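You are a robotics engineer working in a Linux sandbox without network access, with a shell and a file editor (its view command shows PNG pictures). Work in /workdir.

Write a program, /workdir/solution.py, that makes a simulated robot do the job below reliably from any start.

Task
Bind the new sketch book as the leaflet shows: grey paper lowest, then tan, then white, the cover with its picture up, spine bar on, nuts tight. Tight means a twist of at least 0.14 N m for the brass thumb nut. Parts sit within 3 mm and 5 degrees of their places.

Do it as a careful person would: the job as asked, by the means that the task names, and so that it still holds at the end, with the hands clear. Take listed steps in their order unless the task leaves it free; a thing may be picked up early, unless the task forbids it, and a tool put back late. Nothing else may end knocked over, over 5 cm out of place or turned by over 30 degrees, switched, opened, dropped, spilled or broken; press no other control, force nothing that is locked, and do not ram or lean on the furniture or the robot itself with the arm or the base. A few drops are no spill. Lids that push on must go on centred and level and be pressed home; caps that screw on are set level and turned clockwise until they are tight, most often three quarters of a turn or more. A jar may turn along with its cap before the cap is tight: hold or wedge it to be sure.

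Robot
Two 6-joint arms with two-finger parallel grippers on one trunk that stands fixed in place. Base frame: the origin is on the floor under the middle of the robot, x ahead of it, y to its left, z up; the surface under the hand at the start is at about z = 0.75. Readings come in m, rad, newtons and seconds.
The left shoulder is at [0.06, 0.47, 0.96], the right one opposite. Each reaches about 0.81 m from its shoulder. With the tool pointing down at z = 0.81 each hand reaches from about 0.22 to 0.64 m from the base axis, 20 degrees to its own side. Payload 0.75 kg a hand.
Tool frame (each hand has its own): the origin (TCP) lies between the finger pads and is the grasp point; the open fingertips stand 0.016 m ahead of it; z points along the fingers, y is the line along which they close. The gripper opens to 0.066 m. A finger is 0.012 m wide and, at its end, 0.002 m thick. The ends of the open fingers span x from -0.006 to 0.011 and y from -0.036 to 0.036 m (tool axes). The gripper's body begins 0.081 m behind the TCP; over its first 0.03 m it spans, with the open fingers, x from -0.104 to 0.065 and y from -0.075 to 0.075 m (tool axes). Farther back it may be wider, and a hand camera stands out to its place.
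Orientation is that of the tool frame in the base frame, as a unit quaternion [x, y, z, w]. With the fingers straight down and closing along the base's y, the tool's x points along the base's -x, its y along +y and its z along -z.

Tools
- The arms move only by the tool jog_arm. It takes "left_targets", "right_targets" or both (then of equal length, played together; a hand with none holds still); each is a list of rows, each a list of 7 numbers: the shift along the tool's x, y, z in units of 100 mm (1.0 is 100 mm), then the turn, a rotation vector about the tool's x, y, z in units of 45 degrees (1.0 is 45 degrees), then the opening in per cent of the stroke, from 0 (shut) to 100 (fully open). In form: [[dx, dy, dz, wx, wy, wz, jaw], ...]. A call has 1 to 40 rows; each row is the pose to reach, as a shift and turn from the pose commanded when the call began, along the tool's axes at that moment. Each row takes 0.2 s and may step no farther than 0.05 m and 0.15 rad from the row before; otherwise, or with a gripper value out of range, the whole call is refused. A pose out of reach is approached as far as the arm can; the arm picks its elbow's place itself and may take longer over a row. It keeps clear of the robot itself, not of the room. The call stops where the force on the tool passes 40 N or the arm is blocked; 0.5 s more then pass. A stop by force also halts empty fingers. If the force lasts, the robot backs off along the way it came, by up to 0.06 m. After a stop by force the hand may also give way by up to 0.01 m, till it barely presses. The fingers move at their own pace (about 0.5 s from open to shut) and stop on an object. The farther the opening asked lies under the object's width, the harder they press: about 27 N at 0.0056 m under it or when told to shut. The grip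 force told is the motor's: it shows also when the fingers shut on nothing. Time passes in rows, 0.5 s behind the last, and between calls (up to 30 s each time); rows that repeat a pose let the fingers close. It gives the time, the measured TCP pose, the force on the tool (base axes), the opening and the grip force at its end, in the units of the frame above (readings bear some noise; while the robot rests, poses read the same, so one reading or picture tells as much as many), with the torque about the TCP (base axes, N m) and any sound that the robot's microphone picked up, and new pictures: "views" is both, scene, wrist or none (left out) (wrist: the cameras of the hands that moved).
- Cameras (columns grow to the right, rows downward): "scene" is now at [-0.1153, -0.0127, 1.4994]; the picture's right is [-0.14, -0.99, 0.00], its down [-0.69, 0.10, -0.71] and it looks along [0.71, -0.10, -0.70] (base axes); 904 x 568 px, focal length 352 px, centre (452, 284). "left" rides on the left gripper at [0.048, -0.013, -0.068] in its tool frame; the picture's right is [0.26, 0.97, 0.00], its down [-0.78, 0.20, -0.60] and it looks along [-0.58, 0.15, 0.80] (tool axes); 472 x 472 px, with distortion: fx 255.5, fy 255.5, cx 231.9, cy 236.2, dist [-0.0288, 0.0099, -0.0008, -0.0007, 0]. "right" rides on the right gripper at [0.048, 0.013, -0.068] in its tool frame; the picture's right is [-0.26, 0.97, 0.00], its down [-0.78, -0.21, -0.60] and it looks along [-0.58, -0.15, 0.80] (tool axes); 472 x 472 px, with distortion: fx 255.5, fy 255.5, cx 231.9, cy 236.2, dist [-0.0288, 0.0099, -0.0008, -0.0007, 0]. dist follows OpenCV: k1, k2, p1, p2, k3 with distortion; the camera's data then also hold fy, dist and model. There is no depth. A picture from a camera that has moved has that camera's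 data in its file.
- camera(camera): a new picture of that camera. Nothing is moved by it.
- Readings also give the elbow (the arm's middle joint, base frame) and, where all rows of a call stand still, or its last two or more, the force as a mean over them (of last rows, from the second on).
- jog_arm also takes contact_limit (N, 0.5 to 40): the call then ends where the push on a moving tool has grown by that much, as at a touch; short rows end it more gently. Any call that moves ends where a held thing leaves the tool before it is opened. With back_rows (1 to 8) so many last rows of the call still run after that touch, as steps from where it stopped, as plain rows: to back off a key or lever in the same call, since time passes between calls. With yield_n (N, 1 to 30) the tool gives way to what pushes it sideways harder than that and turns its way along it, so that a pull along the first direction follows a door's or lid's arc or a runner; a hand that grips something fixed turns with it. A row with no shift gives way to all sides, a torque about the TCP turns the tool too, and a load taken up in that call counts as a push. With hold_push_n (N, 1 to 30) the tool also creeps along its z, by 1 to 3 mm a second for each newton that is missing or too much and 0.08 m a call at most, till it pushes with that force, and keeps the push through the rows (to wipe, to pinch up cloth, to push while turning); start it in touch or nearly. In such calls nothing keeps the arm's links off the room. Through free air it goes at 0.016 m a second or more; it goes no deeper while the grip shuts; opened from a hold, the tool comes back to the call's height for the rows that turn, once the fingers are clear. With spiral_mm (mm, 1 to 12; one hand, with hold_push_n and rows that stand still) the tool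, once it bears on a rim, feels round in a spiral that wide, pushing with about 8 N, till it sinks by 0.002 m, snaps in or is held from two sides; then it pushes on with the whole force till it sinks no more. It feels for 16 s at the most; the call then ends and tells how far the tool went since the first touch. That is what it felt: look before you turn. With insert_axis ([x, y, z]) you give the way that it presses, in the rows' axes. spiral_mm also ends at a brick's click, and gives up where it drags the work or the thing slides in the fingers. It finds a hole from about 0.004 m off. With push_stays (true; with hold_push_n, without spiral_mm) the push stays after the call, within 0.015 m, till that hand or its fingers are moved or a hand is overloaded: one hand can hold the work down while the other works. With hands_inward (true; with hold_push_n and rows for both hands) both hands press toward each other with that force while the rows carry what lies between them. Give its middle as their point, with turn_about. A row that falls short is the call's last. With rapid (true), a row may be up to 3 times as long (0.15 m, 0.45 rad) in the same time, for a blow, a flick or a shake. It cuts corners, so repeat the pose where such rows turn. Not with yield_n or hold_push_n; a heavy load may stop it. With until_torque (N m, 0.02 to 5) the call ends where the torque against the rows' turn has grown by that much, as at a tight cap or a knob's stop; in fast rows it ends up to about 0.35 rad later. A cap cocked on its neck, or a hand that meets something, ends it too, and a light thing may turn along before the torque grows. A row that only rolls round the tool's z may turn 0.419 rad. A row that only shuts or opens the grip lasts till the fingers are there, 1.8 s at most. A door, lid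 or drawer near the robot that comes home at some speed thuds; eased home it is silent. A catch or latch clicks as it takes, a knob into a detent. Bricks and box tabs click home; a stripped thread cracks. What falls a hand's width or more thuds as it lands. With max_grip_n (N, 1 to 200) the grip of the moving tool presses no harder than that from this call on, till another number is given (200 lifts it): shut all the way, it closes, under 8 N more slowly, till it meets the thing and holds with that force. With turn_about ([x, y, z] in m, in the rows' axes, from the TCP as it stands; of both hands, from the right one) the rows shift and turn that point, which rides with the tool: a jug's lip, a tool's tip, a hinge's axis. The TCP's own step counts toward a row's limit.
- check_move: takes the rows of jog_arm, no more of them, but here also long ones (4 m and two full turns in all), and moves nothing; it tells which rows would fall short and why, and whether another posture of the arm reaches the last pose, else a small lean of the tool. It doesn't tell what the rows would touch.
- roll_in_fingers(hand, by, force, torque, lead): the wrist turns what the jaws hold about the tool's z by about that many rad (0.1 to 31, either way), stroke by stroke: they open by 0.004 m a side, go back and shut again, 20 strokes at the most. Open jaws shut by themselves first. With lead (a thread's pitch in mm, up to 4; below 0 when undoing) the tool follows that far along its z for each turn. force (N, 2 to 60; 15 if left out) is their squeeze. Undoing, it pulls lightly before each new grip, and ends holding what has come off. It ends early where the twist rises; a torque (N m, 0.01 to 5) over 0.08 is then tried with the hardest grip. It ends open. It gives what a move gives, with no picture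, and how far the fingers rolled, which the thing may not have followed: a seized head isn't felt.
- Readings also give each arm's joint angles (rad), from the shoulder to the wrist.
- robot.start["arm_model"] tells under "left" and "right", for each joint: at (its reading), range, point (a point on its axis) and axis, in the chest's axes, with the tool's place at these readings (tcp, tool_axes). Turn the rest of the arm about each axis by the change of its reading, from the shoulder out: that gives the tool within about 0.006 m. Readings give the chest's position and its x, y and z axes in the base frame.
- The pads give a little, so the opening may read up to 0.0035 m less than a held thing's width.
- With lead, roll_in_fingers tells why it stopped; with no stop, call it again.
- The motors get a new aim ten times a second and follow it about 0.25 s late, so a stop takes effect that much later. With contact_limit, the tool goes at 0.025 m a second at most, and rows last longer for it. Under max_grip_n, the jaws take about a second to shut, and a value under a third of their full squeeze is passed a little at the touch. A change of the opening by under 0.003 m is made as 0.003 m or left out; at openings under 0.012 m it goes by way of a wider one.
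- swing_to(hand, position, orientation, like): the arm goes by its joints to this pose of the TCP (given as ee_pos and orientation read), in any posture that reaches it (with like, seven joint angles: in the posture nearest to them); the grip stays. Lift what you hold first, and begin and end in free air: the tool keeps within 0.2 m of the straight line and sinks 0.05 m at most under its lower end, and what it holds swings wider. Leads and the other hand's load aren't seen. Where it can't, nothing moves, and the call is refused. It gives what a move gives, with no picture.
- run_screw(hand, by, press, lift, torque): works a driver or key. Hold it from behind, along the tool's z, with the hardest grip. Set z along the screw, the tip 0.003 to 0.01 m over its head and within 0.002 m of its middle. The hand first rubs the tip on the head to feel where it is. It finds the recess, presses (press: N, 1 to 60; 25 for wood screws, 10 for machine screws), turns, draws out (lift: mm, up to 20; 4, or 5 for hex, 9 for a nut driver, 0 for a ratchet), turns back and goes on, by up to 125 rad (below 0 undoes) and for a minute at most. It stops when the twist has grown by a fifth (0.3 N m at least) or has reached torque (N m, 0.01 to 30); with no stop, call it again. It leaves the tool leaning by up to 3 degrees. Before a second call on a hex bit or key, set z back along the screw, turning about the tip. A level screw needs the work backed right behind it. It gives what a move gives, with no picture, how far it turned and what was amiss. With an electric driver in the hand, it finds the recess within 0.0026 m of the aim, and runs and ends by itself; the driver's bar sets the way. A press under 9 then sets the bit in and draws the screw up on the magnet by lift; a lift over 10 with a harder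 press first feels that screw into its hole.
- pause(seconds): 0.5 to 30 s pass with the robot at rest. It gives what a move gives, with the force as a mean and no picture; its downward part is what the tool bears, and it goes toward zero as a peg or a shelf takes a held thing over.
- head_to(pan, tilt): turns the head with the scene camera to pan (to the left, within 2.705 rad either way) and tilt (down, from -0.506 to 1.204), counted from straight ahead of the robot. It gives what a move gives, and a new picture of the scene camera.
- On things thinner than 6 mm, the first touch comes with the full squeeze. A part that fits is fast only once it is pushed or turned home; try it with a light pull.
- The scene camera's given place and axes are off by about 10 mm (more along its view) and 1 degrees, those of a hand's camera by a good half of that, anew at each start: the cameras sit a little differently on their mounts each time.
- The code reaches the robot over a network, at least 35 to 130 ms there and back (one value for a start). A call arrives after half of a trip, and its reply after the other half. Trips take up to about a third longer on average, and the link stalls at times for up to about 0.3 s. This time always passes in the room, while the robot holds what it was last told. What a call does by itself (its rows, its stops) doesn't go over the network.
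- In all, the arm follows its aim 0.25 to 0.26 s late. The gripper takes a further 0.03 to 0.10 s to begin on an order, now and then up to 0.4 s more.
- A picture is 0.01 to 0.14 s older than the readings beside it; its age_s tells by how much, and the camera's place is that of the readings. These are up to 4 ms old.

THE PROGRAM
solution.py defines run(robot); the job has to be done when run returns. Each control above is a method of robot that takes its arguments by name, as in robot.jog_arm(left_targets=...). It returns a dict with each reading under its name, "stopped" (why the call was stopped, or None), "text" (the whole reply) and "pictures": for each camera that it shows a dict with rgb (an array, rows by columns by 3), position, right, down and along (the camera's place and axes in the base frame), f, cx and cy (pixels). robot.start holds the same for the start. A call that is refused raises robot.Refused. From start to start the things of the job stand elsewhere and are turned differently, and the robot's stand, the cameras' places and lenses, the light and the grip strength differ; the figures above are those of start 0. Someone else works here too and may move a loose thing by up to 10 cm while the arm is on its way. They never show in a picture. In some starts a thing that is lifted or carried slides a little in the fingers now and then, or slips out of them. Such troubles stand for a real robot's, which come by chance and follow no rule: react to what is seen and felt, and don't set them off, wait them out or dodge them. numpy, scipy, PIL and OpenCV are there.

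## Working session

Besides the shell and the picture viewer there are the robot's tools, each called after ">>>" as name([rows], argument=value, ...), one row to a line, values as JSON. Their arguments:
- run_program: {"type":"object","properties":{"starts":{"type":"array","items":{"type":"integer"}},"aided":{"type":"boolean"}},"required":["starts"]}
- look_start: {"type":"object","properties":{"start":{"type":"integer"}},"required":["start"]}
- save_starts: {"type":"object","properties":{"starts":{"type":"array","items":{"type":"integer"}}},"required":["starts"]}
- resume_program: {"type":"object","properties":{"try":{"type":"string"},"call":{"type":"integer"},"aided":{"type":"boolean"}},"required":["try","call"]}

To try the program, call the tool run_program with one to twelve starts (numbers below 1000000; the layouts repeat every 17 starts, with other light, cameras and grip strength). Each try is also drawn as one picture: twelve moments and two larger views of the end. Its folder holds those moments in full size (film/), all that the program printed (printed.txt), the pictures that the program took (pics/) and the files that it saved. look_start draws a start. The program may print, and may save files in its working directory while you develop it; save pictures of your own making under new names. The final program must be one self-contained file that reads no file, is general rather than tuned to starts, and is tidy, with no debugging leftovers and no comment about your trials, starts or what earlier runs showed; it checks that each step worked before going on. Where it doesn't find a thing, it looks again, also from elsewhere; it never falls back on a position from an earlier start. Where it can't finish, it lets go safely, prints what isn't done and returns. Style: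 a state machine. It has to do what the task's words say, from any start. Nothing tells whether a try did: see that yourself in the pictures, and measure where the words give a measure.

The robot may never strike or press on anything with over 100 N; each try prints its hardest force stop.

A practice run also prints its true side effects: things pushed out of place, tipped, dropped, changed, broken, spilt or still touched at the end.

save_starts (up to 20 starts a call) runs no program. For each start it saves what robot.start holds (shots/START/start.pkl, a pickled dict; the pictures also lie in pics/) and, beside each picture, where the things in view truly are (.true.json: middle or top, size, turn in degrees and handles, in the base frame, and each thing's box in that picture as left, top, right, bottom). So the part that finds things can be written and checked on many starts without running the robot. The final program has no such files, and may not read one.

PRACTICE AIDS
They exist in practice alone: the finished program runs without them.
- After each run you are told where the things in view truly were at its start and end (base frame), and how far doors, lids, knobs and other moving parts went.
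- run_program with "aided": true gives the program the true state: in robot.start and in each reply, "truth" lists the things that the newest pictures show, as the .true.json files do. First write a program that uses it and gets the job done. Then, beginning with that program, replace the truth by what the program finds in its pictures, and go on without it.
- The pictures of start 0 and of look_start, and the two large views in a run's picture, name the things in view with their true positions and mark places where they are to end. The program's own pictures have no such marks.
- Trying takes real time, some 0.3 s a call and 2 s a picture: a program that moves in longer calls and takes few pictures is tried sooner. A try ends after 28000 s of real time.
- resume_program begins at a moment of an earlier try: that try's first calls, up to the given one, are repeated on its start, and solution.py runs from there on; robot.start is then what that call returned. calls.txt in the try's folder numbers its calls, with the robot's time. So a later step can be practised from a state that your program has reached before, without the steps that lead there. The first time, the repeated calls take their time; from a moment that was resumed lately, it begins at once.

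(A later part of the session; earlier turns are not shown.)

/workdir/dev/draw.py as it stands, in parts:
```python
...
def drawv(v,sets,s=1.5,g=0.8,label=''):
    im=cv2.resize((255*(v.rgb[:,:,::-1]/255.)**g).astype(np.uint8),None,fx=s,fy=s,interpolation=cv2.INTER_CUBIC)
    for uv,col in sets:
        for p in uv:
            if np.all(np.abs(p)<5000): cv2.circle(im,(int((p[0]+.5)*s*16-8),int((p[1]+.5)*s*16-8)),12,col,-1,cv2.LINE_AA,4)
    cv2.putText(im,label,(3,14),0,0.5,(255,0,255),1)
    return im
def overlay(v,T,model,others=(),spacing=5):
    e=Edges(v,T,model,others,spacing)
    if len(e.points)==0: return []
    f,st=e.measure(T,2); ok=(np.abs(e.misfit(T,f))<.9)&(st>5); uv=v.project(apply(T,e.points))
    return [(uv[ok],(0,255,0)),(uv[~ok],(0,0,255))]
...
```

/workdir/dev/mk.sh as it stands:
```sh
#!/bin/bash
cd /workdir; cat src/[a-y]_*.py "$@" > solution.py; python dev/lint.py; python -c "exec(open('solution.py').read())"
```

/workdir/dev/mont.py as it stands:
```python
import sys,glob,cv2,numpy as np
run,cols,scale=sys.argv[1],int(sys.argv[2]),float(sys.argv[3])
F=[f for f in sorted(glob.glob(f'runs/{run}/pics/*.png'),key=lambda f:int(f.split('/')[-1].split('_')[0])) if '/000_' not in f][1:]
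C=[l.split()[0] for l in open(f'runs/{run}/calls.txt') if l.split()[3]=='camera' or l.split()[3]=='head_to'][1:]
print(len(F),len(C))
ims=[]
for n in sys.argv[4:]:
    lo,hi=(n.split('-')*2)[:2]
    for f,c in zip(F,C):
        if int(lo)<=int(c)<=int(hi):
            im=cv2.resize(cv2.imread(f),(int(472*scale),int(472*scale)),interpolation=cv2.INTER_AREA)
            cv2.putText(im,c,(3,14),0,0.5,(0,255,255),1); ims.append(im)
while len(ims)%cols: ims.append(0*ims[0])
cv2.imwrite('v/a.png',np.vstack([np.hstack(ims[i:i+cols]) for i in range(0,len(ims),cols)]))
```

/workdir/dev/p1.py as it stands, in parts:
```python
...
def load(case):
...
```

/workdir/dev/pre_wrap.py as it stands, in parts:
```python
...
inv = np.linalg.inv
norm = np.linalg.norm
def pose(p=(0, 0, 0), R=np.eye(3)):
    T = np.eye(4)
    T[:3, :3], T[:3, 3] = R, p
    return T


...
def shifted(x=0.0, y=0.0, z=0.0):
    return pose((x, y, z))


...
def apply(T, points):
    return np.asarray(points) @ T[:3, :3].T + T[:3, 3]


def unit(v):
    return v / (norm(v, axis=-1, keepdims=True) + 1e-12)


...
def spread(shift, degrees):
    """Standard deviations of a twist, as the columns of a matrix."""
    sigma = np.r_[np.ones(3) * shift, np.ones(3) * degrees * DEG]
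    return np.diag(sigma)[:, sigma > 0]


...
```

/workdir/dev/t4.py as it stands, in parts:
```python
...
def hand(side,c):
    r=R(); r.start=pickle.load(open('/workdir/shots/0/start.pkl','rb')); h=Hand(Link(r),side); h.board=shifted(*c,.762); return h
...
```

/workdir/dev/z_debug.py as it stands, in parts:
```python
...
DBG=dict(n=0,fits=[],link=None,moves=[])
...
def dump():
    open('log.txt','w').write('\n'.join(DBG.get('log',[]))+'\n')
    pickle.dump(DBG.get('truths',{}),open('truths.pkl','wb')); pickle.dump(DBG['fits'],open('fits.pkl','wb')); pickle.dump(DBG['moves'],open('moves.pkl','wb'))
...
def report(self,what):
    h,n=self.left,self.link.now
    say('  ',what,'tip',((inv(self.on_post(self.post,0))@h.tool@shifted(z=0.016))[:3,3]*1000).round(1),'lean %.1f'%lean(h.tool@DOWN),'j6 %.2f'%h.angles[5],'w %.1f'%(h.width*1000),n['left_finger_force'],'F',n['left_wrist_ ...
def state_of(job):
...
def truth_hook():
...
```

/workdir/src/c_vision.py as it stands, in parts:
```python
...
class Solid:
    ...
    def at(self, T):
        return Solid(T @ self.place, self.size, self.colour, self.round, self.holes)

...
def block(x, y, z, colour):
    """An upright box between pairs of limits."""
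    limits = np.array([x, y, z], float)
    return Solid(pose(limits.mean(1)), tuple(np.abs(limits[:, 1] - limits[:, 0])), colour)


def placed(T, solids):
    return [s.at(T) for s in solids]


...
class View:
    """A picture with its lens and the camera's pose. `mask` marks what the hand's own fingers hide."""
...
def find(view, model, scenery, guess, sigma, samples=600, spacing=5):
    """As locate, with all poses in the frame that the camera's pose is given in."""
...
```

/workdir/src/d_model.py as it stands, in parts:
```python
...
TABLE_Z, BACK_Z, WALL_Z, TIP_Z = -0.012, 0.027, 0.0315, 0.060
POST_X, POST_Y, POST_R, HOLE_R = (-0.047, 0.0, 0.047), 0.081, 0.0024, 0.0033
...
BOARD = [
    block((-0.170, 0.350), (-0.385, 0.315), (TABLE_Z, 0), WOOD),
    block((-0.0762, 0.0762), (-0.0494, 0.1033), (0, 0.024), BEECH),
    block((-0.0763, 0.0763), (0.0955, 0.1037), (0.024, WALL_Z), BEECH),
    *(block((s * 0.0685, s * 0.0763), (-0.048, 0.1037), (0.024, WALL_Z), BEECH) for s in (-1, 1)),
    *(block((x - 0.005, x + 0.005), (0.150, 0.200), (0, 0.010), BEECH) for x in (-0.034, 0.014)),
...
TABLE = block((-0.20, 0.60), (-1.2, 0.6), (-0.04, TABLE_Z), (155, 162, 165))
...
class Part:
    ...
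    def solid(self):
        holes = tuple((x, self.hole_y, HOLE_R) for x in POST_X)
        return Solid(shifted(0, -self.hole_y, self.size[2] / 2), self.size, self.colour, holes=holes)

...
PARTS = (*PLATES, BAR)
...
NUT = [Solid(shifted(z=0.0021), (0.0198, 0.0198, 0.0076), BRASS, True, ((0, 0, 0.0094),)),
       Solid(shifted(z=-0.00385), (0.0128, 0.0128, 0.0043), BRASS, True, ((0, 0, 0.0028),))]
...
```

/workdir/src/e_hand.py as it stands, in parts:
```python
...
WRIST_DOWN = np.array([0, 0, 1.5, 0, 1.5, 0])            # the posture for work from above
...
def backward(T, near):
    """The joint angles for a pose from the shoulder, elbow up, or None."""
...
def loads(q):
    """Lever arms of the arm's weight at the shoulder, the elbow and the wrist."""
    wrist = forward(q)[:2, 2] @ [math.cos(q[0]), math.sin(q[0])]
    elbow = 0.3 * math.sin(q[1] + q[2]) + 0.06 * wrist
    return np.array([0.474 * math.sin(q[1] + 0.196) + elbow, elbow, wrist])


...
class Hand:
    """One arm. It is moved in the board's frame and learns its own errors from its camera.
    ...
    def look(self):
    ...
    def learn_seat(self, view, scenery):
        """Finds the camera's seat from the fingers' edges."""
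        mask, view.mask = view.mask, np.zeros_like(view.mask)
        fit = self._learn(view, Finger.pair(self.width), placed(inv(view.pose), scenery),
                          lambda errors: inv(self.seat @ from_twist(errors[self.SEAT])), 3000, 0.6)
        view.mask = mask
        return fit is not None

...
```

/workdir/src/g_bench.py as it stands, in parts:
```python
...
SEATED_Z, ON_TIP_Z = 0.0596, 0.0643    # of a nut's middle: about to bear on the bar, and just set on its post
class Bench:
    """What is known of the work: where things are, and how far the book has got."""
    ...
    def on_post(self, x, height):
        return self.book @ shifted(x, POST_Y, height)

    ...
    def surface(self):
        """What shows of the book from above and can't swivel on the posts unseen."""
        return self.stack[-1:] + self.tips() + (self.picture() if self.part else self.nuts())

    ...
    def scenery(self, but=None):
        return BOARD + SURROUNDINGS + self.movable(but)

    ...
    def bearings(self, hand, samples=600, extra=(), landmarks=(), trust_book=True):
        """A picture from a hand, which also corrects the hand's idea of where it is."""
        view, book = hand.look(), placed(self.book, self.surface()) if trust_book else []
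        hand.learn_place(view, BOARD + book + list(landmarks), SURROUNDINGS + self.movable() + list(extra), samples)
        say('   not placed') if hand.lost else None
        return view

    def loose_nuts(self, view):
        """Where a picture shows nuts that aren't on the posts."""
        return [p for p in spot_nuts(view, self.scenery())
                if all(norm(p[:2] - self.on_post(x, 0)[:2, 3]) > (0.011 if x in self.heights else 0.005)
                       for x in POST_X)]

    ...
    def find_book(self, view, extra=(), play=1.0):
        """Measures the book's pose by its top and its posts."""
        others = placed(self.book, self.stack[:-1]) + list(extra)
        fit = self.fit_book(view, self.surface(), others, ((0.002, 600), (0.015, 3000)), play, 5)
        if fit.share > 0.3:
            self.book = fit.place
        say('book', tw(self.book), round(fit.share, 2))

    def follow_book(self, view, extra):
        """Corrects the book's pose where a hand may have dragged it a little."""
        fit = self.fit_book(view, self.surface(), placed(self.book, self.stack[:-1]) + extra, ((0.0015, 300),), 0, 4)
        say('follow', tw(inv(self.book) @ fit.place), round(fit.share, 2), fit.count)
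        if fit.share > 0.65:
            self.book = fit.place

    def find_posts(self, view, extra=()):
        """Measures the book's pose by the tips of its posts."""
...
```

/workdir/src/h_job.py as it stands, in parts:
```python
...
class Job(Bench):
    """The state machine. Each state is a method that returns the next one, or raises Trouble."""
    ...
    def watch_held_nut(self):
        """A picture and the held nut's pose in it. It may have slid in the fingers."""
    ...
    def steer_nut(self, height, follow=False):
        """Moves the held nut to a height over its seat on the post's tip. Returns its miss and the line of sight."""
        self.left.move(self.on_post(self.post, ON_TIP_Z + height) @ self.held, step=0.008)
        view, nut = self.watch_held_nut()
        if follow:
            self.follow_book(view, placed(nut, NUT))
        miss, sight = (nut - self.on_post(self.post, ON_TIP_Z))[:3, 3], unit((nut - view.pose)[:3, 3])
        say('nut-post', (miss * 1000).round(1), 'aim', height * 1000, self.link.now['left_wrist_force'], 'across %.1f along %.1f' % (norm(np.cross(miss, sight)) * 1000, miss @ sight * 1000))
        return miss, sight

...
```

View /workdir/v/a.png

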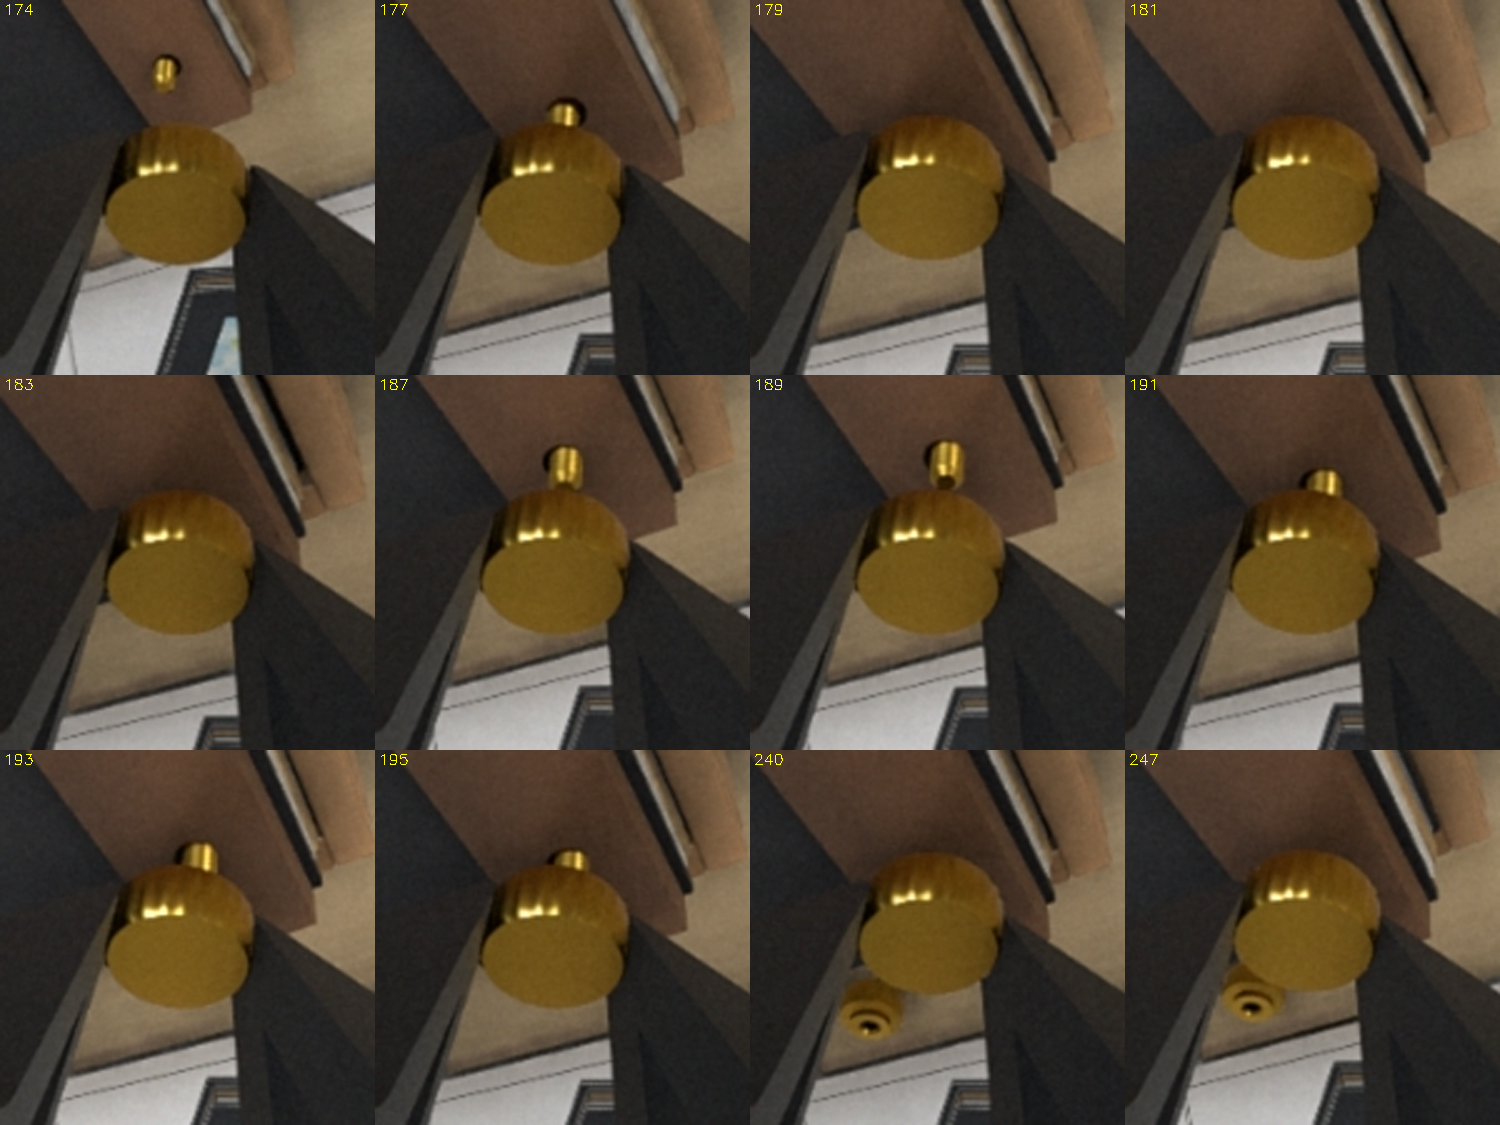

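```bash
cd /workdir; cat > dev/x21.py <<'E'
def run(robot):
    job=Job(robot); DBG['link']=job.link; truth_hook(); DBG['until']=('turn_nut',)
    try: job.run()
    finally: dump()
E
dev/mk.sh dev/z_debug.py dev/x21.py
```

```text
(no output)
```

>>> run_program(starts=[136])

```text
start 136: the program ran to its end; ended at 289 s after 227 calls; force stops 0; side effects: none; picture: runs/108_start136/film.png
truly, at the start (base frame, m): back cover with posts middle [0.475, -0.045, 0.804], turned -90.0 degrees; grey paper block middle [0.465, -0.295, 0.86], turned 161.0 degrees; tan paper block middle [0.465, -0.385, 0.86], turned 139.0 degrees; white paper block middle [0.465, -0.25, 0.86], turned 147.0 degrees; front cover with daisies middle [0.465, -0.338, 0.863], turned 90.0 degrees; spine bar middle [0.465, 0.13, 0.776], turned -90.0 degrees; brass thumb nut middle [0.543, 0.226, 0.769], turned 48.0 degrees; brass thumb nut middle [0.502, 0.076, 0.769], turned -131.0 degrees; brass thumb nut middle [0.317, 0.269, 0.769], turned 124.0 degrees; binding drawing board middle [0.565, -0.08, 0.773], turned -90.0 degrees; daisy card set middle [0.59, -0.757, 0.759], turned -93.0 degrees; leaflet middle [0.722, -0.08, 0.895], turned -90.0 degrees
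truly, at the end (base frame, m): back cover with posts middle [0.476, -0.046, 0.804], turned -90.0 degrees; grey paper block middle [0.476, -0.044, 0.792], turned -90.0 degrees; tan paper block middle [0.476, -0.044, 0.797], turned -90.0 degrees; white paper block middle [0.477, -0.044, 0.802], turned -89.0 degrees; front cover with daisies middle [0.477, -0.046, 0.806], turned -89.0 degrees; spine bar middle [0.476, 0.035, 0.811], turned -89.0 degrees; brass thumb nut middle [0.523, 0.035, 0.826], turned -25.0 degrees; brass thumb nut middle [0.502, 0.076, 0.769], turned -131.0 degrees; brass thumb nut middle [0.317, 0.27, 0.769], turned 124.0 degrees; binding drawing board middle [0.566, -0.079, 0.773], turned -90.0 degrees; leaflet middle [0.722, -0.08, 0.895], turned -90.0 degrees
wipe_plate: the grey paper had to be wiped into its place
```

```bash
cd /workdir; python - <<'E'
import glob,json,numpy as np
run='107_start136'
F=[f for f in sorted(glob.glob(f'runs/{run}/pics/*.png'),key=lambda f:int(f.split('/')[-1].split('_')[0])) if '/000_' not in f][1:]
C=[int(l.split()[0]) for l in open(f'runs/{run}/calls.txt') if l.split()[3] in('camera','head_to')][1:]
for f,c in zip(F,C):
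    if 170<c<200 or 230<c<250:
        j=json.load(open(f[:-3]+'json'))
        if c==174: print(j)
        print(c,f[-14:],np.round(np.array(j['position'])*1000,1),np.round(j['along'],3))
E
awk '$1>=170 && $1<=200 {printf "%s %s %s | ", $1,$2,substr($4,1,3)}' runs/107_start136/calls.txt; echo; grep -v "^    fit" runs/108_start136/log.txt | grep -v truth | tail -32 | cut -c1-170
```

```text
171 s/201_left.png [259.4 300.8 837.5] [ 0.707 -0.311 -0.636]
{'position': [0.4533, 0.0918, 0.9458], 'right': [0.4481, 0.8855, -0.1232], 'down': [0.6194, -0.2082, 0.7569], 'along': [0.6446, -0.4155, -0.6417], 'f': 255.5, 'cx': 231.9, 'cy': 236.2, 'fy': 255.5, 'dist': [-0.0288, 0.0099, -0.0008, -0.0007, 0], 'model': 'radial', 'age_s': 0.044}
174 s/205_left.png [453.3  91.8 945.8] [ 0.645 -0.416 -0.642]
177 s/208_left.png [469.2  75.2 901.5] [ 0.642 -0.413 -0.645]
179 s/210_left.png [469.9  75.2 895.6] [ 0.646 -0.414 -0.641]
181 s/212_left.png [470.2  74.9 895.7] [ 0.648 -0.414 -0.64 ]
183 s/214_left.png [471.2  74.4 895.7] [ 0.647 -0.414 -0.64 ]
187 s/219_left.png [471.2  74.8 906.1] [ 0.651 -0.419 -0.634]
189 s/221_left.png [471.9  72.6 906.4] [ 0.649 -0.411 -0.64 ]
191 s/223_left.png [472.3  72.6 897.9] [ 0.65  -0.417 -0.635]
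193 s/225_left.png [472.4  72.  897.5] [ 0.654 -0.415 -0.633]
195 s/227_left.png [471.6  73.2 897.8] [ 0.652 -0.416 -0.634]
199 s/231_left.png [542.8  19.6 930.5] [-0.239  0.284 -0.929]
232 s/267_left.png [471.1 139.  839.1] [ 0.405 -0.694 -0.595]
235 s/270_left.png [451.6  91.4 942. ] [ 0.661 -0.418 -0.624]
238 s/274_left.png [470.   75.3 906.2] [ 0.661 -0.422 -0.62 ]
240 s/276_left.png [469.8  76.1 898. ] [ 0.655 -0.418 -0.63 ]
242 s/278_left.png [469.9  76.  897.9] [ 0.655 -0.419 -0.629]
244 s/280_left.png [470.6  75.4 897.9] [ 0.654 -0.419 -0.63 ]
247 s/283_left.png [470.3  74.5 905.4] [ 0.651 -0.422 -0.631]
170 238.6 jog | 171 238.7 cam | 172 240.8 jog | 173 243.7 jog | 174 243.8 cam | 175 245.7 jog | 176 246.7 jog | 177 246.8 cam | 178 248.2 jog | 179 248.3 cam | 180 249.5 jog | 181 249.7 cam | 182 251.0 jog | 183 251.1 cam | 184 252.4 jog | 185 253.4 jog | 186 254.6 jog | 187 254.7 cam | 188 255.8 jog | 189 255.9 cam | 190 257.3 jog | 191 257.4 cam | 192 258.5 jog | 193 258.7 cam | 194 260.0 jog | 195 260.1 cam | 196 261.8 jog | 197 262.6 jog | 198 264.7 jog | 199 264.8 cam | 200 266.4 jog | 
[182 236s] seated [0.2 0.0 0.9 | -0.2 -0.1 -0.4] 0.88
[182 236s] == find_nuts
[186 243s] spots [[-0.157, 0.319, -0.001], [0.028, 0.12, 0.007], [0.069, 0.271, 0.007]]
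[186 243s] == study_nut
[193 255s] rest {0: np.float64(0.79), 40: np.float64(0.7), 85: np.float64(0.5), 180: np.float64(0.2)} [ 67.8 271.3   6.3] [-0. -0.  1.] tri [ 68.  271.3   8.7]
[193 255s] == take_nut
[197 262s] nut [-0.3 -0.4 0.3 | -0.0 0.0 0.0] 0.79 True
[199 264s] nut [-0.8 0.5 -0.1 | -0.0 0.0 -0.0] 0.72 True
[203 268s] width 0.0188
[204 268s] nut [0.1 -0.1 0.3 | -0.0 -0.0 -0.0] 0.79 True
[204 268s] in hand [-1.0 0.4 0.4 | -0.0 -0.1 0.1] [ 4.5 -0.5 13.5] pitch 16
[204 268s] == carry_nut
[206 273s] == seat_nut
[207 273s]    slid [-0.2 -0.1 0.1 | 0.0 0.0 -0.0] 0.73
[207 273s] posts [-0.3 -0.9 -0.0 | 0.0 0.0 -0.5] 0.59
[210 276s]    slid [-0.2 0.7 0.5 | 0.0 -0.0 0.0] 0.75
[210 276s] nut-post [0.4 1.4 8.3] aim 8.0 [5.9, -4.6, 1.8] across 5.8 along -6.1
[212 277s]    slid [0.1 0.1 -0.1 | -0.0 0.0 -0.0] 0.74
[212 277s] nut-post [ 1.1 -0.1  3.9] aim -2.0 [-4.7, 4.0, 6.4] across 3.5 along -2.0
[214 279s]    slid [0.3 -0.2 0.4 | 0.0 0.0 -0.0] 0.74
[214 279s] follow [-0.0 0.2 -0.0 | 0.0 -0.0 -0.0] 0.63 129
[214 279s] nut-post [ 2.1 -0.6  3.4] aim -2.0 [-12.0, 11.3, 6.3] across 3.9 along -0.9
[217 281s] pull [-0.4 0.2 1.3 | 0.4 -0.7 0.2] 0.68 rise 1.3 gap 9.2 hand 6.7
[219 282s]    slid [-0.6 -0.6 -0.5 | 0.0 0.0 -0.0] 0.77
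[219 282s] nut-post [ 0.4 -1.9  8.8] aim 8.0 [13.1, -11.1, -1.0] across 7.4 along -5.1
[221 283s]    slid [0.6 0.2 -0.1 | 0.0 0.0 0.0] 0.72
[221 283s] nut-post [ 0.6 -0.9  8.7] aim 8.0 [10.4, -9.1, -2.6] across 6.9 along -5.4
[223 285s]    slid [-1.1 0.7 -1.0 | 0.0 0.0 0.0] 0.82
[223 285s] nut-post [-1.2 -0.3 -1.7] aim -2.0 [3.5, -4.1, 11.6] across 2.0 along 0.6
[225 286s]    slid [-0.1 0.2 0.5 | 0.0 -0.0 -0.0] 0.77
[225 286s] follow [-0.0 -0.9 -0.0 | 0.0 -0.0 0.0] 0.39 66
[225 286s] nut-post [-1.  -0.4 -0.6] aim -2.0 [-13.5, 12.6, 4.7] across 1.3 along -0.1
```

```bash
cd /workdir; cat dev/lib.py; sed -n 1,40p dev/p1.py; cat src/c_vision.py | sed -n 120,296p
```

```text
import sys,pickle,json,time,glob,os
sys.path.insert(0,'/workdir/dev')
from mont import mont
for f_ in sorted(glob.glob('/workdir/src/[a-y]_*.py')): exec(compile(open(f_).read(),f_,'exec'))
exec(open('/workdir/dev/draw.py').read())
exec(open('/workdir/dev/lib.py').read())
def say(*a): print('   ',*a)
CASES=['072_start117','073_start122','074_start125','075_start82','076_start11']+['071_start%d'%k for k in range(12)]
class FakeLink:
    now={'left_grip_width':0.066,'right_grip_width':0.066,'left_joint angles':[0.9,0.4,0,1.2,0,1.5,0.9],'right_joint angles':[0.3,0.2,0,1.4,0,1.5,0.3]}
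def load(case):
    p=pickle.load(open('/workdir/runs/%s/fallen.pkl'%case,'rb')); s=p['state']
    job=Job.__new__(Job); job.link=FakeLink(); job.left,job.right=Hand(job.link,'left'),Hand(job.link,'right')
    job.book,job.rack,job.held=s['book'],s['rack'],s['held']; job.stack=[Solid(*t) for t in s['stack']]; job.__dict__.update(s['extra'])
    for h in(job.left,job.right): h.__dict__.update(s['hands'][h.side])
    vs=[]
    for d in p['views']:
        v=View.__new__(View); v.__dict__.update(d); v._blurred={}; vs.append(v)
    t={x['name'][:4]:x for x in p['truth']}
    tr=t.get(job.part.name[:4]); org=np.array(t['bind']['centre'])-[0.09,-0.035,0.011]
    return job,vs,tr and (np.array(tr['centre'])-org,tr['yaw']+90,tr['tilt'])

    def project(self, points):
        z = np.maximum(points[..., 2], 1e-4)
        x, y = points[..., 0] / z, points[..., 1] / z
        k1, k2, p1, p2, k3 = self.dist
        r = np.minimum(x * x + y * y, 3)
        g = 1 + r * (k1 + r * (k2 + r * k3))
        return np.stack([x * g + 2 * p1 * x * y + p2 * (r + 2 * x * x),
                         y * g + p1 * (r + 2 * y * y) + 2 * p2 * x * y], -1) * self.focal + self.centre

    def rays(self, pixels):
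        pixels = np.asarray(pixels, float)
        rays = np.concatenate([(pixels - self.centre) / self.focal, np.ones(pixels.shape[:-1] + (1,))], -1)
        for _ in range(3):
            rays[..., :2] += (pixels - self.project(rays)) / self.focal
        return rays

    def shows(self, pixels, margin=4):
        limit = np.array(self.mask.shape[::-1]) - 1
        u = np.clip(np.rint(pixels), 0, limit).astype(int)
        return ((pixels > margin) & (pixels < limit - margin)).all(-1) & (self.mask[u[..., 1], u[..., 0]] == 0)

    def colours(self, pixels, blur=0.7):
        """Brightness and two colour differences at pixels."""
        if blur not in self._blurred:
            self._blurred[blur] = cv2.GaussianBlur(self.rgb.astype(np.float32) @ OPPONENT.T, (0, 0), blur)
        grid = pixels.reshape(len(pixels), -1, 2).astype(np.float32)
        values = cv2.remap(self._blurred[blur], grid, None, cv2.INTER_LINEAR, borderMode=cv2.BORDER_REPLICATE)
        return values.reshape(pixels.shape[:-1] + (3,))


class Edges:
    """The edges that a model at T (in the camera's frame) should show among other solids."""

    def __init__(self, view, T, model, others, spacing, reach=1.5):
        self.view = view
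        parts = [solid.outline(inv(T)[:3, 3]) for solid in model]
        points, ways, rims = (np.concatenate(column) for column in zip(*parts))
        owner = np.concatenate([np.full(len(part[0]), k) for k, part in enumerate(parts)])
        seen = apply(T, points)
        pixels = view.project(seen)
        along = view.project(apply(T, points + ways)) - pixels
        inside = view.shows(pixels) & (seen[:, 2] > 0.01)
        dense = np.where(rims | np.array([solid.round for solid in model])[owner], 2.5, 1.0)
        keep = np.flatnonzero(np.diff(np.floor(np.cumsum(norm(along, axis=1) * inside * dense) / spacing), prepend=0))
        seen, pixels, normals = seen[keep], pixels[keep], unit(along[keep]) @ [[0, 1], [-1, 0]]
        rays = np.vstack([seen / seen[:, 2:], view.rays(pixels + reach * normals), view.rays(pixels - reach * normals)])
        depth, colour, light = cast(placed(T, model) + list(others), rays, view.pose[2, :3])
        colour, light = colour.reshape(3, -1, 3), light.reshape(3, -1, 1)
        contrast = (colour[1] * light[1] - colour[2] * light[2]) @ OPPONENT.T
        contrast = np.nan_to_num(contrast - np.clip(contrast, -SHADING, SHADING)) * ~rims[keep, None]
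        good = (depth[:len(keep)] > seen[:, 2] - 0.0005) & ((colour[1] != colour[2]).any(1) | rims[keep])
        self.points, self.normals, self.contrast = points[keep][good], normals[good], contrast[good]
        self.owner, self.rims = owner[keep][good], rims[keep][good]
        self.sure = norm(self.contrast, axis=1)
        self.weight = np.where(self.rims, 1.0, np.clip(self.sure / 40, 0.35, 1))

    def response(self, steps):
        """How far steps in colour across the edges go the way that is expected, if one is."""
        shape = (-1,) + (1,) * (steps.ndim - 2)
        signed, any_way = (steps * unit(self.contrast).reshape(shape + (3,))).sum(-1), 0.7 * norm(steps, axis=-1)
        return np.where(self.sure.reshape(shape) > 12, np.maximum(signed, np.minimum(2 * signed, any_way)), any_way)

    def score(self, T, twists, reach):
        """How well the picture agrees with the model moved by each of many twists."""
        R = T[:3, :3] @ Rotation.from_rotvec(twists[:, 3:]).as_matrix()
        seen = np.einsum("hij,nj->nhi", R, self.points, optimize=True) + apply(T, twists[:, :3])
        pixels = self.view.project(seen.astype(np.float32))
        side = reach * self.normals[:, None]
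        steps = self.view.colours(pixels + side, reach / 2) - self.view.colours(pixels - side, reach / 2)
        agreement = np.clip(self.response(steps) / (20 + 0.5 * self.sure[:, None]), -0.5, 1)
        return self.weight @ (agreement * self.view.shows(pixels, 0)) / self.weight.sum()

    def measure(self, T, reach):
        """Where the picture has each edge, within `reach` pixels across it, and how strongly."""
        pixels = self.view.project(apply(T, self.points))
        offsets = np.arange(-reach - 1, reach + 1.01, 0.5)
        across = pixels[:, None] + offsets[:, None] * self.normals[:, None]
        along = (self.normals @ [[0, 1], [-1, 0]])[:, None] * np.where(self.rims, 0.3, 1.2)[:, None, None]
        profile = sum(self.view.colours(across + k * along) for k in (-1, 0, 1)) / 3
        slope = self.response(profile[:, 2:] - profile[:, :-2])
        a, b, c, offsets = slope[:, :-2], slope[:, 1:-1], slope[:, 2:], offsets[2:-2]
        merit = np.maximum(b, 0) * (b > a) * (b >= c) * np.exp(-0.5 * (offsets / reach) ** 2)
        best = np.arange(len(pixels)), merit.argmax(1)
        offset = offsets[best[1]] + 0.25 * (a - c)[best] / np.minimum((a - 2 * b + c)[best], -1e-6)
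        return pixels + offset[:, None] * self.normals, b[best] * (merit[best] > 0)

    def misfit(self, T, found):
        return ((self.view.project(apply(T, self.points)) - found) * self.normals).sum(1)

    def slopes(self, T):
        """Change of each edge's place across itself for a twist in the model's frame."""
        seen = apply(T, self.points)
        base = self.view.project(seen)
        g = np.stack([((self.view.project(seen + 1e-6 * axis) - base) * self.normals).sum(1) / 1e-6
                      for axis in T[:3, :3].T], 1)
        return np.c_[g, np.cross(self.points, g)]


@dataclass
class Fit:
    place: np.ndarray          # of the model, in the camera's frame
    share: float = 0.0         # of the expected edges that were found
    count: int = 0
    cost: float = 0.0          # squared distance from the guess, in standard deviations
    information: np.ndarray = field(default_factory=lambda: np.zeros((6, 6)))

    @property
    def merit(self):
        return self.share * min(1.0, self.count / 25) - 0.003 * self.cost


def refine(view, model, others, guess, sigma, z, reaches, spacing):
    """Draws the model's edges onto those of the picture. Its pose is guess @ twist(sigma @ z)."""
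    fit = Fit(guess)
    for step, reach in enumerate(reaches):
        T = guess @ from_twist(sigma @ z)
        if step % 2 == 0:
            edges = Edges(view, T, model, others, spacing)
            if len(edges.points) < 8:
                return fit, z
        found, strength = edges.measure(T, reach)
        trust = np.clip((strength - 2) / 8, 0, 1)
        for _ in range(3):
            back = np.eye(6)
            back[:3, :3] = rot(sigma[3:] @ z).T
            misfit, slopes = edges.misfit(T, found), edges.slopes(T)
            weight = trust / (1 + (misfit / (0.4 * reach)) ** 2) ** 2
            J = slopes @ back @ sigma
            z = z - np.linalg.solve(J.T @ (J * weight[:, None]) + np.eye(len(z)), J.T @ (weight * misfit) + z)
            T = guess @ from_twist(sigma @ z)
        good = trust * (np.abs(edges.misfit(T, found)) < 0.9)
        fit = Fit(T, np.average(good, weights=edges.weight), int(good.sum()), z @ z,
                  slopes.T @ (slopes * weight[:, None]))
    return fit, z


def distinct(z, count, apart):
    """The first few of ranked hypotheses that differ from each other."""
    chosen = []
    while len(z) and len(chosen) < count:
        chosen.append(z[0])
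        z = z[norm((z - z[0]) @ apart.T, axis=1) > 1]
    return np.array(chosen)


def locate(view, model, others, guess, sigma, samples=1500, spacing=5):
    """Finds a model near a guess of its pose in the camera's frame; sigma spans the doubt about it."""
    rng = np.random.default_rng(0)
    best = np.zeros((1, sigma.shape[1]))
    starts = list(best)
    if samples:
        z = 1.2 * rng.normal(size=(samples, sigma.shape[1]))
        for reach, scatter in ((6, 0.3), (4, 0.15), (3, 0.08), (2, 0.0)):
            T = guess @ from_twist(sigma @ best[0] * (reach < 4))
            edges = Edges(view, T, model, others, 3 * spacing, min(reach, 3))
            if len(edges.points) < 5:
                break
            score = edges.score(guess, z @ sigma.T, reach) - 0.003 * (z * z).sum(1)
            pixels = np.linalg.qr(edges.slopes(T) @ sigma / math.sqrt(len(edges.points)), mode="r")
            best = distinct(z[np.argsort(-score)], max(10, samples // 200) if scatter else 4, pixels / max(reach, 3))
            z = np.vstack([best, best[rng.integers(len(best), size=samples // 2)]
                           + scatter * rng.normal(size=(samples // 2, sigma.shape[1]))])
        starts += list(best[:4])
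    refined = [refine(view, model, others, guess, sigma, z, (5, 4, 3, 2), 2 * spacing) for z in starts]
    z = max(refined, key=lambda pair: pair[0].merit)[1]
    return refine(view, model, others, guess, sigma, z, (3, 2, 2, 2), spacing)[0]


def find(view, model, scenery, guess, sigma, samples=600, spacing=5):
    """As locate, with all poses in the frame that the camera's pose is given in."""
    back = inv(view.pose)
    fit = locate(view, model, placed(back, scenery), back @ guess, sigma, samples, spacing)
    fit.place = view.pose @ fit.place
    return fit
```

```bash
cd /workdir; mv dev/mont.py dev/pics.py; ls dev/__pycache__; grep -n "mont(" dev/*.py | head -4 | cut -c1-200; cat dev/draw.py; sed -n 100,119p src/c_vision.py; python - <<'E'
import dis,marshal,glob
c=marshal.loads(open(glob.glob('/workdir/dev/__pycache__/mont*')[0],'rb').read()[16:])
for k in c.co_consts:
    if hasattr(k,'co_varnames'): print(k.co_name,k.co_varnames,k.co_argcount,k.co_consts,k.co_names)
print(c.co_consts[-3:],c.co_names)
E
```

```text
dev/fing.py:70:mont(ims,'/workdir/v/a.png',3)
dev/n1.py:12:mont(ims,'v/a.png',6)
dev/n11.py:13:    mont([a,b],'v/a.png',2)
dev/n19.py:24:mont([i for s,i in ims],'/workdir/v/a.png',11)
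np.set_printoptions(precision=4,suppress=True,linewidth=170)
def drawv(v,sets,s=1.5,g=0.8,label=''):
    im=cv2.resize((255*(v.rgb[:,:,::-1]/255.)**g).astype(np.uint8),None,fx=s,fy=s,interpolation=cv2.INTER_CUBIC)
    for uv,col in sets:
        for p in uv:
            if np.all(np.abs(p)<5000): cv2.circle(im,(int((p[0]+.5)*s*16-8),int((p[1]+.5)*s*16-8)),12,col,-1,cv2.LINE_AA,4)
    cv2.putText(im,label,(3,14),0,0.5,(255,0,255),1)
    return im
def overlay(v,T,model,others=(),spacing=5):
    e=Edges(v,T,model,others,spacing)
    if len(e.points)==0: return []
    f,st=e.measure(T,2); ok=(np.abs(e.misfit(T,f))<.9)&(st>5); uv=v.project(apply(T,e.points))
    return [(uv[ok],(0,255,0)),(uv[~ok],(0,0,255))]
def tw(T):
    t=to_twist(T); return '[%s mm %s deg]'%(' '.join('%.1f'%x for x in t[:3]*1000),' '.join('%.1f'%x for x in t[3:]/DEG))


def ground(solids, places):
    """The height of the highest solid at each place (x, y); -inf where there is none."""
    places = np.reshape(places, (-1, 2))
    rays = np.c_[places / 1000, np.full(len(places), -1.0)]
    return 1000 - cast(placed(shifted(z=-1000), solids), rays, Z)[0]


class View:
    """A picture with its lens and the camera's pose. `mask` marks what the hand's own fingers hide."""

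    def __init__(self, picture):
        self.rgb = np.asarray(picture["rgb"])
        self.focal = np.array([picture["f"], picture.get("fy", picture["f"])])
        self.centre = np.array([picture["cx"], picture["cy"]], float)
        self.dist = np.array(picture.get("dist", np.zeros(5)), float)
        self.pose = pose(picture["position"], upright(np.c_[picture["right"], picture["down"], picture["along"]]))
        self.mask = np.zeros(self.rgb.shape[:2], np.uint8)
        self._blurred = {}ls: cannot access 'dev/__pycache__': No such file or directory
Traceback (most recent call last):
  File "<stdin>", line 2, in <module>
IndexError: list index out of range
```

```bash
cd /workdir; cat > dev/mont.py <<'E'
import cv2,numpy as np
def mont(ims,path,cols):
    h,w=max(i.shape[0] for i in ims),max(i.shape[1] for i in ims)
    ims=[np.pad(i,((0,h-i.shape[0]),(0,w-i.shape[1]),(0,0))) for i in ims]
    while len(ims)%cols: ims.append(0*ims[0])
    cv2.imwrite(path,np.vstack([np.hstack(ims[i:i+cols]) for i in range(0,len(ims),cols)]))
E
cat > dev/rp.py <<'E'
# replay helpers for clean-build runs
exec(open('/workdir/dev/lib.py').read())
def say(*a): print('   ',*a)
def report(*a): pass
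class RLink:
    def __init__(s,run):
        s.now={'left_grip_width':0.066,'right_grip_width':0.066,'left_finger_force':20,'left_wrist_force':0,'left_joint angles':[0.9,0.4,0,1.2,0,1.5,0.9],'right_joint angles':[0.3,0.2,0,1.4,0,1.5,0.3]}
        F=[f for f in sorted(glob.glob(f'/workdir/runs/{run}/pics/*.png'),key=lambda f:int(f.split('/')[-1].split('_')[0])) if '/000_' not in f][1:]
        C=[int(l.split()[0]) for l in open(f'/workdir/runs/{run}/calls.txt') if l.split()[3] in('camera','head_to')][1:]
        s.files=dict(zip(C,F))
    def goto(s,call,hand,width):
        s.file=s.files[call]; v=s.view(hand.side)
        q=backward(inv(hand.shoulder)@v.pose@inv(hand.seat),WRIST_DOWN)*hand.signs
        s.now[hand.side+'_joint angles']=[q[0],q[1],0,*q[2:]]; s.now[hand.side+'_grip_width']=width
    def view(s,cam):
        j=json.load(open(s.file[:-3]+'json')); j['rgb']=cv2.imread(s.file)[:,:,::-1].copy(); return View(j)
def replay_job(run,origin):
    job=Job.__new__(Job); Bench.__init__(job); job.link=RLink(run); job.left,job.right=Hand(job.link,'left'),Hand(job.link,'right')
    job.troubles=0; job.held=None; job.strokes=Counter(); job.rack={}
    for part in PARTS: job.stack.append(part.solid.at(shifted(0,POST_Y,job.stack_z)))
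    for h in (job.left,job.right): h.board=shifted(*origin,0.762)
    job.link.goto(min(c for c,f in job.link.files.items() if 'left' in f),job.left,0.066)
    print('seat',job.left.learn_seat(job.left.look(),[block((-2, 2), (-2, 2), (-0.1, TABLE_Z), TABLE.colour)]))
    return job
E
cat > dev/r1.py <<'E'
exec(open('/workdir/dev/rp.py').read())
job=replay_job('107_start136',(0.475,-0.045)); h=job.left; L=job.link
print([c for c in L.files if 140<c<200])
for c in (152,154,157,161):
    L.goto(c,h,0.066); v=job.bearings(h,4000); print(c,h.lost,np.round(job.loose_nuts(v),3).tolist())
    if c==152: job.find_book(v)
ims=[]
job.post=0.047
for c in (174,177,179,181,183,187,189,191,193,195):
    L.goto(c,h,0.0188)
    if c==174:
        v=job.bearings(h,4000)
        g=pose(apply(h.tool,[0.004,0,0.013])); f=find(v,NUT,job.scenery(),g,spread([0.003,0.001,0.003],0),3000,3); job.held=inv(f.place)@h.tool
    if c==187: continue
    h.doubt[h.JOINTS,h.JOINTS]+=np.eye(6)*(0.02*0.03)**2
    v,nut=job.watch_held_nut()
    if c==174: job.find_posts(v,placed(nut,NUT))
    if c in(181,183,193,195): job.follow_book(v,placed(nut,NUT))
    miss=(nut-job.on_post(0.047,ON_TIP_Z))[:3,3]; s=unit((nut-v.pose)[:3,3])
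    print(c,h.lost,'miss',(miss*1000).round(1),'across %.1f along %.1f'%(norm(np.cross(miss,s))*1000,miss@s*1000),'in hand',(inv(job.held)[:3,3]*1000).round(1))
    im=drawv(v,overlay(v,inv(v.pose)@nut,NUT,spacing=3)+overlay(v,inv(v.pose),BOARD+placed(job.book,job.surface()),placed(inv(v.pose),job.scenery()+placed(nut,NUT))),2,label='')[100:620,200:720]
    cv2.putText(im,str(c),(3,14),0,0.5,(0,255,255),1); ims.append(im)
mont(ims,'v/a.png',3)
E
python dev/r1.py
```

```text
seat True
[142, 144, 146, 152, 154, 157, 161, 165, 167, 171, 174, 177, 179, 181, 183, 187, 189, 191, 193, 195, 199]
152 0 [[0.028, 0.119, 0.007]]
    book [-0.2 0.1 0.0 mm 0.0 -0.0 -0.1 deg] 0.78
154 0 [[-0.157, 0.319, -0.001], [0.028, 0.12, 0.007], [0.069, 0.271, 0.007]]
157 0 [[-0.158, 0.309, 0.004]]
161 0 [[-0.151, 0.319, -0.001]]
       slid [-0.2 -0.1 -0.1 mm -0.0 0.0 -0.0 deg] 0.75
    posts [-0.1 -0.0 0.0 mm 0.0 0.0 0.0 deg] 0.58
174 0 miss [-16.6  15.9  51.2] across 20.2 along -52.4 in hand [ 4.6 -0.3 12.7]
       slid [-0.3 0.4 0.3 mm 0.0 0.0 -0.0 deg] 0.72
177 0 miss [-1.5 -0.   7.6] across 4.5 along -6.3 in hand [ 5.  -0.2 12.3]
       slid [-0.7 0.4 -1.2 mm -0.0 0.0 -0.0 deg] 0.8
179 0 miss [-0.9  0.4 -1.4] across 1.7 along 0.3 in hand [ 6.  -0.4 13.2]
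       slid [-0.3 0.1 0.2 mm 0.0 -0.0 -0.0 deg] 0.81
    follow [-0.0 -0.0 0.0 mm -0.0 -0.0 -0.0 deg] 0.48 82
181 0 miss [-1.5 -0.2 -2.4] across 2.7 along 0.9 in hand [ 6.3 -0.5 13. ]
       not placed
       slid [0.2 0.0 0.5 mm -0.0 -0.0 -0.0 deg] 0.75
    follow [0.0 -0.7 0.0 mm -0.0 -0.0 -0.0 deg] 0.4 68
183 1 miss [-0.4 -0.7 -2. ] across 1.5 along 1.5 in hand [ 6.  -0.4 12.5]
       slid [-0.1 0.1 -0.0 mm 0.0 0.0 0.0 deg] 0.74
189 0 miss [ 0.1 -2.3  8.6] across 7.1 along -5.4 in hand [ 6.1 -0.4 12.5]
       slid [0.2 -0.1 0.3 mm -0.0 -0.0 -0.0 deg] 0.67
191 0 miss [ 0.9 -3.   1. ] across 3.2 along 0.9 in hand [ 5.8 -0.3 12.3]
       slid [-0.0 0.0 -0.5 mm 0.0 -0.0 -0.0 deg] 0.8
    follow [0.0 -0.0 0.0 mm -0.0 -0.0 -0.0 deg] 0.39 78
193 0 miss [ 1.3 -3.4  0.3] across 3.2 along 1.8 in hand [ 6.  -0.3 12.7]
       slid [-0.2 0.0 -0.0 mm -0.0 -0.0 0.0 deg] 0.8
    follow [0.0 -0.6 0.0 mm -0.0 -0.0 0.0 deg] 0.43 80
195 0 miss [-0.3 -2.3  0.4] across 2.3 along 0.4 in hand [ 6.2 -0.4 12.7]
```

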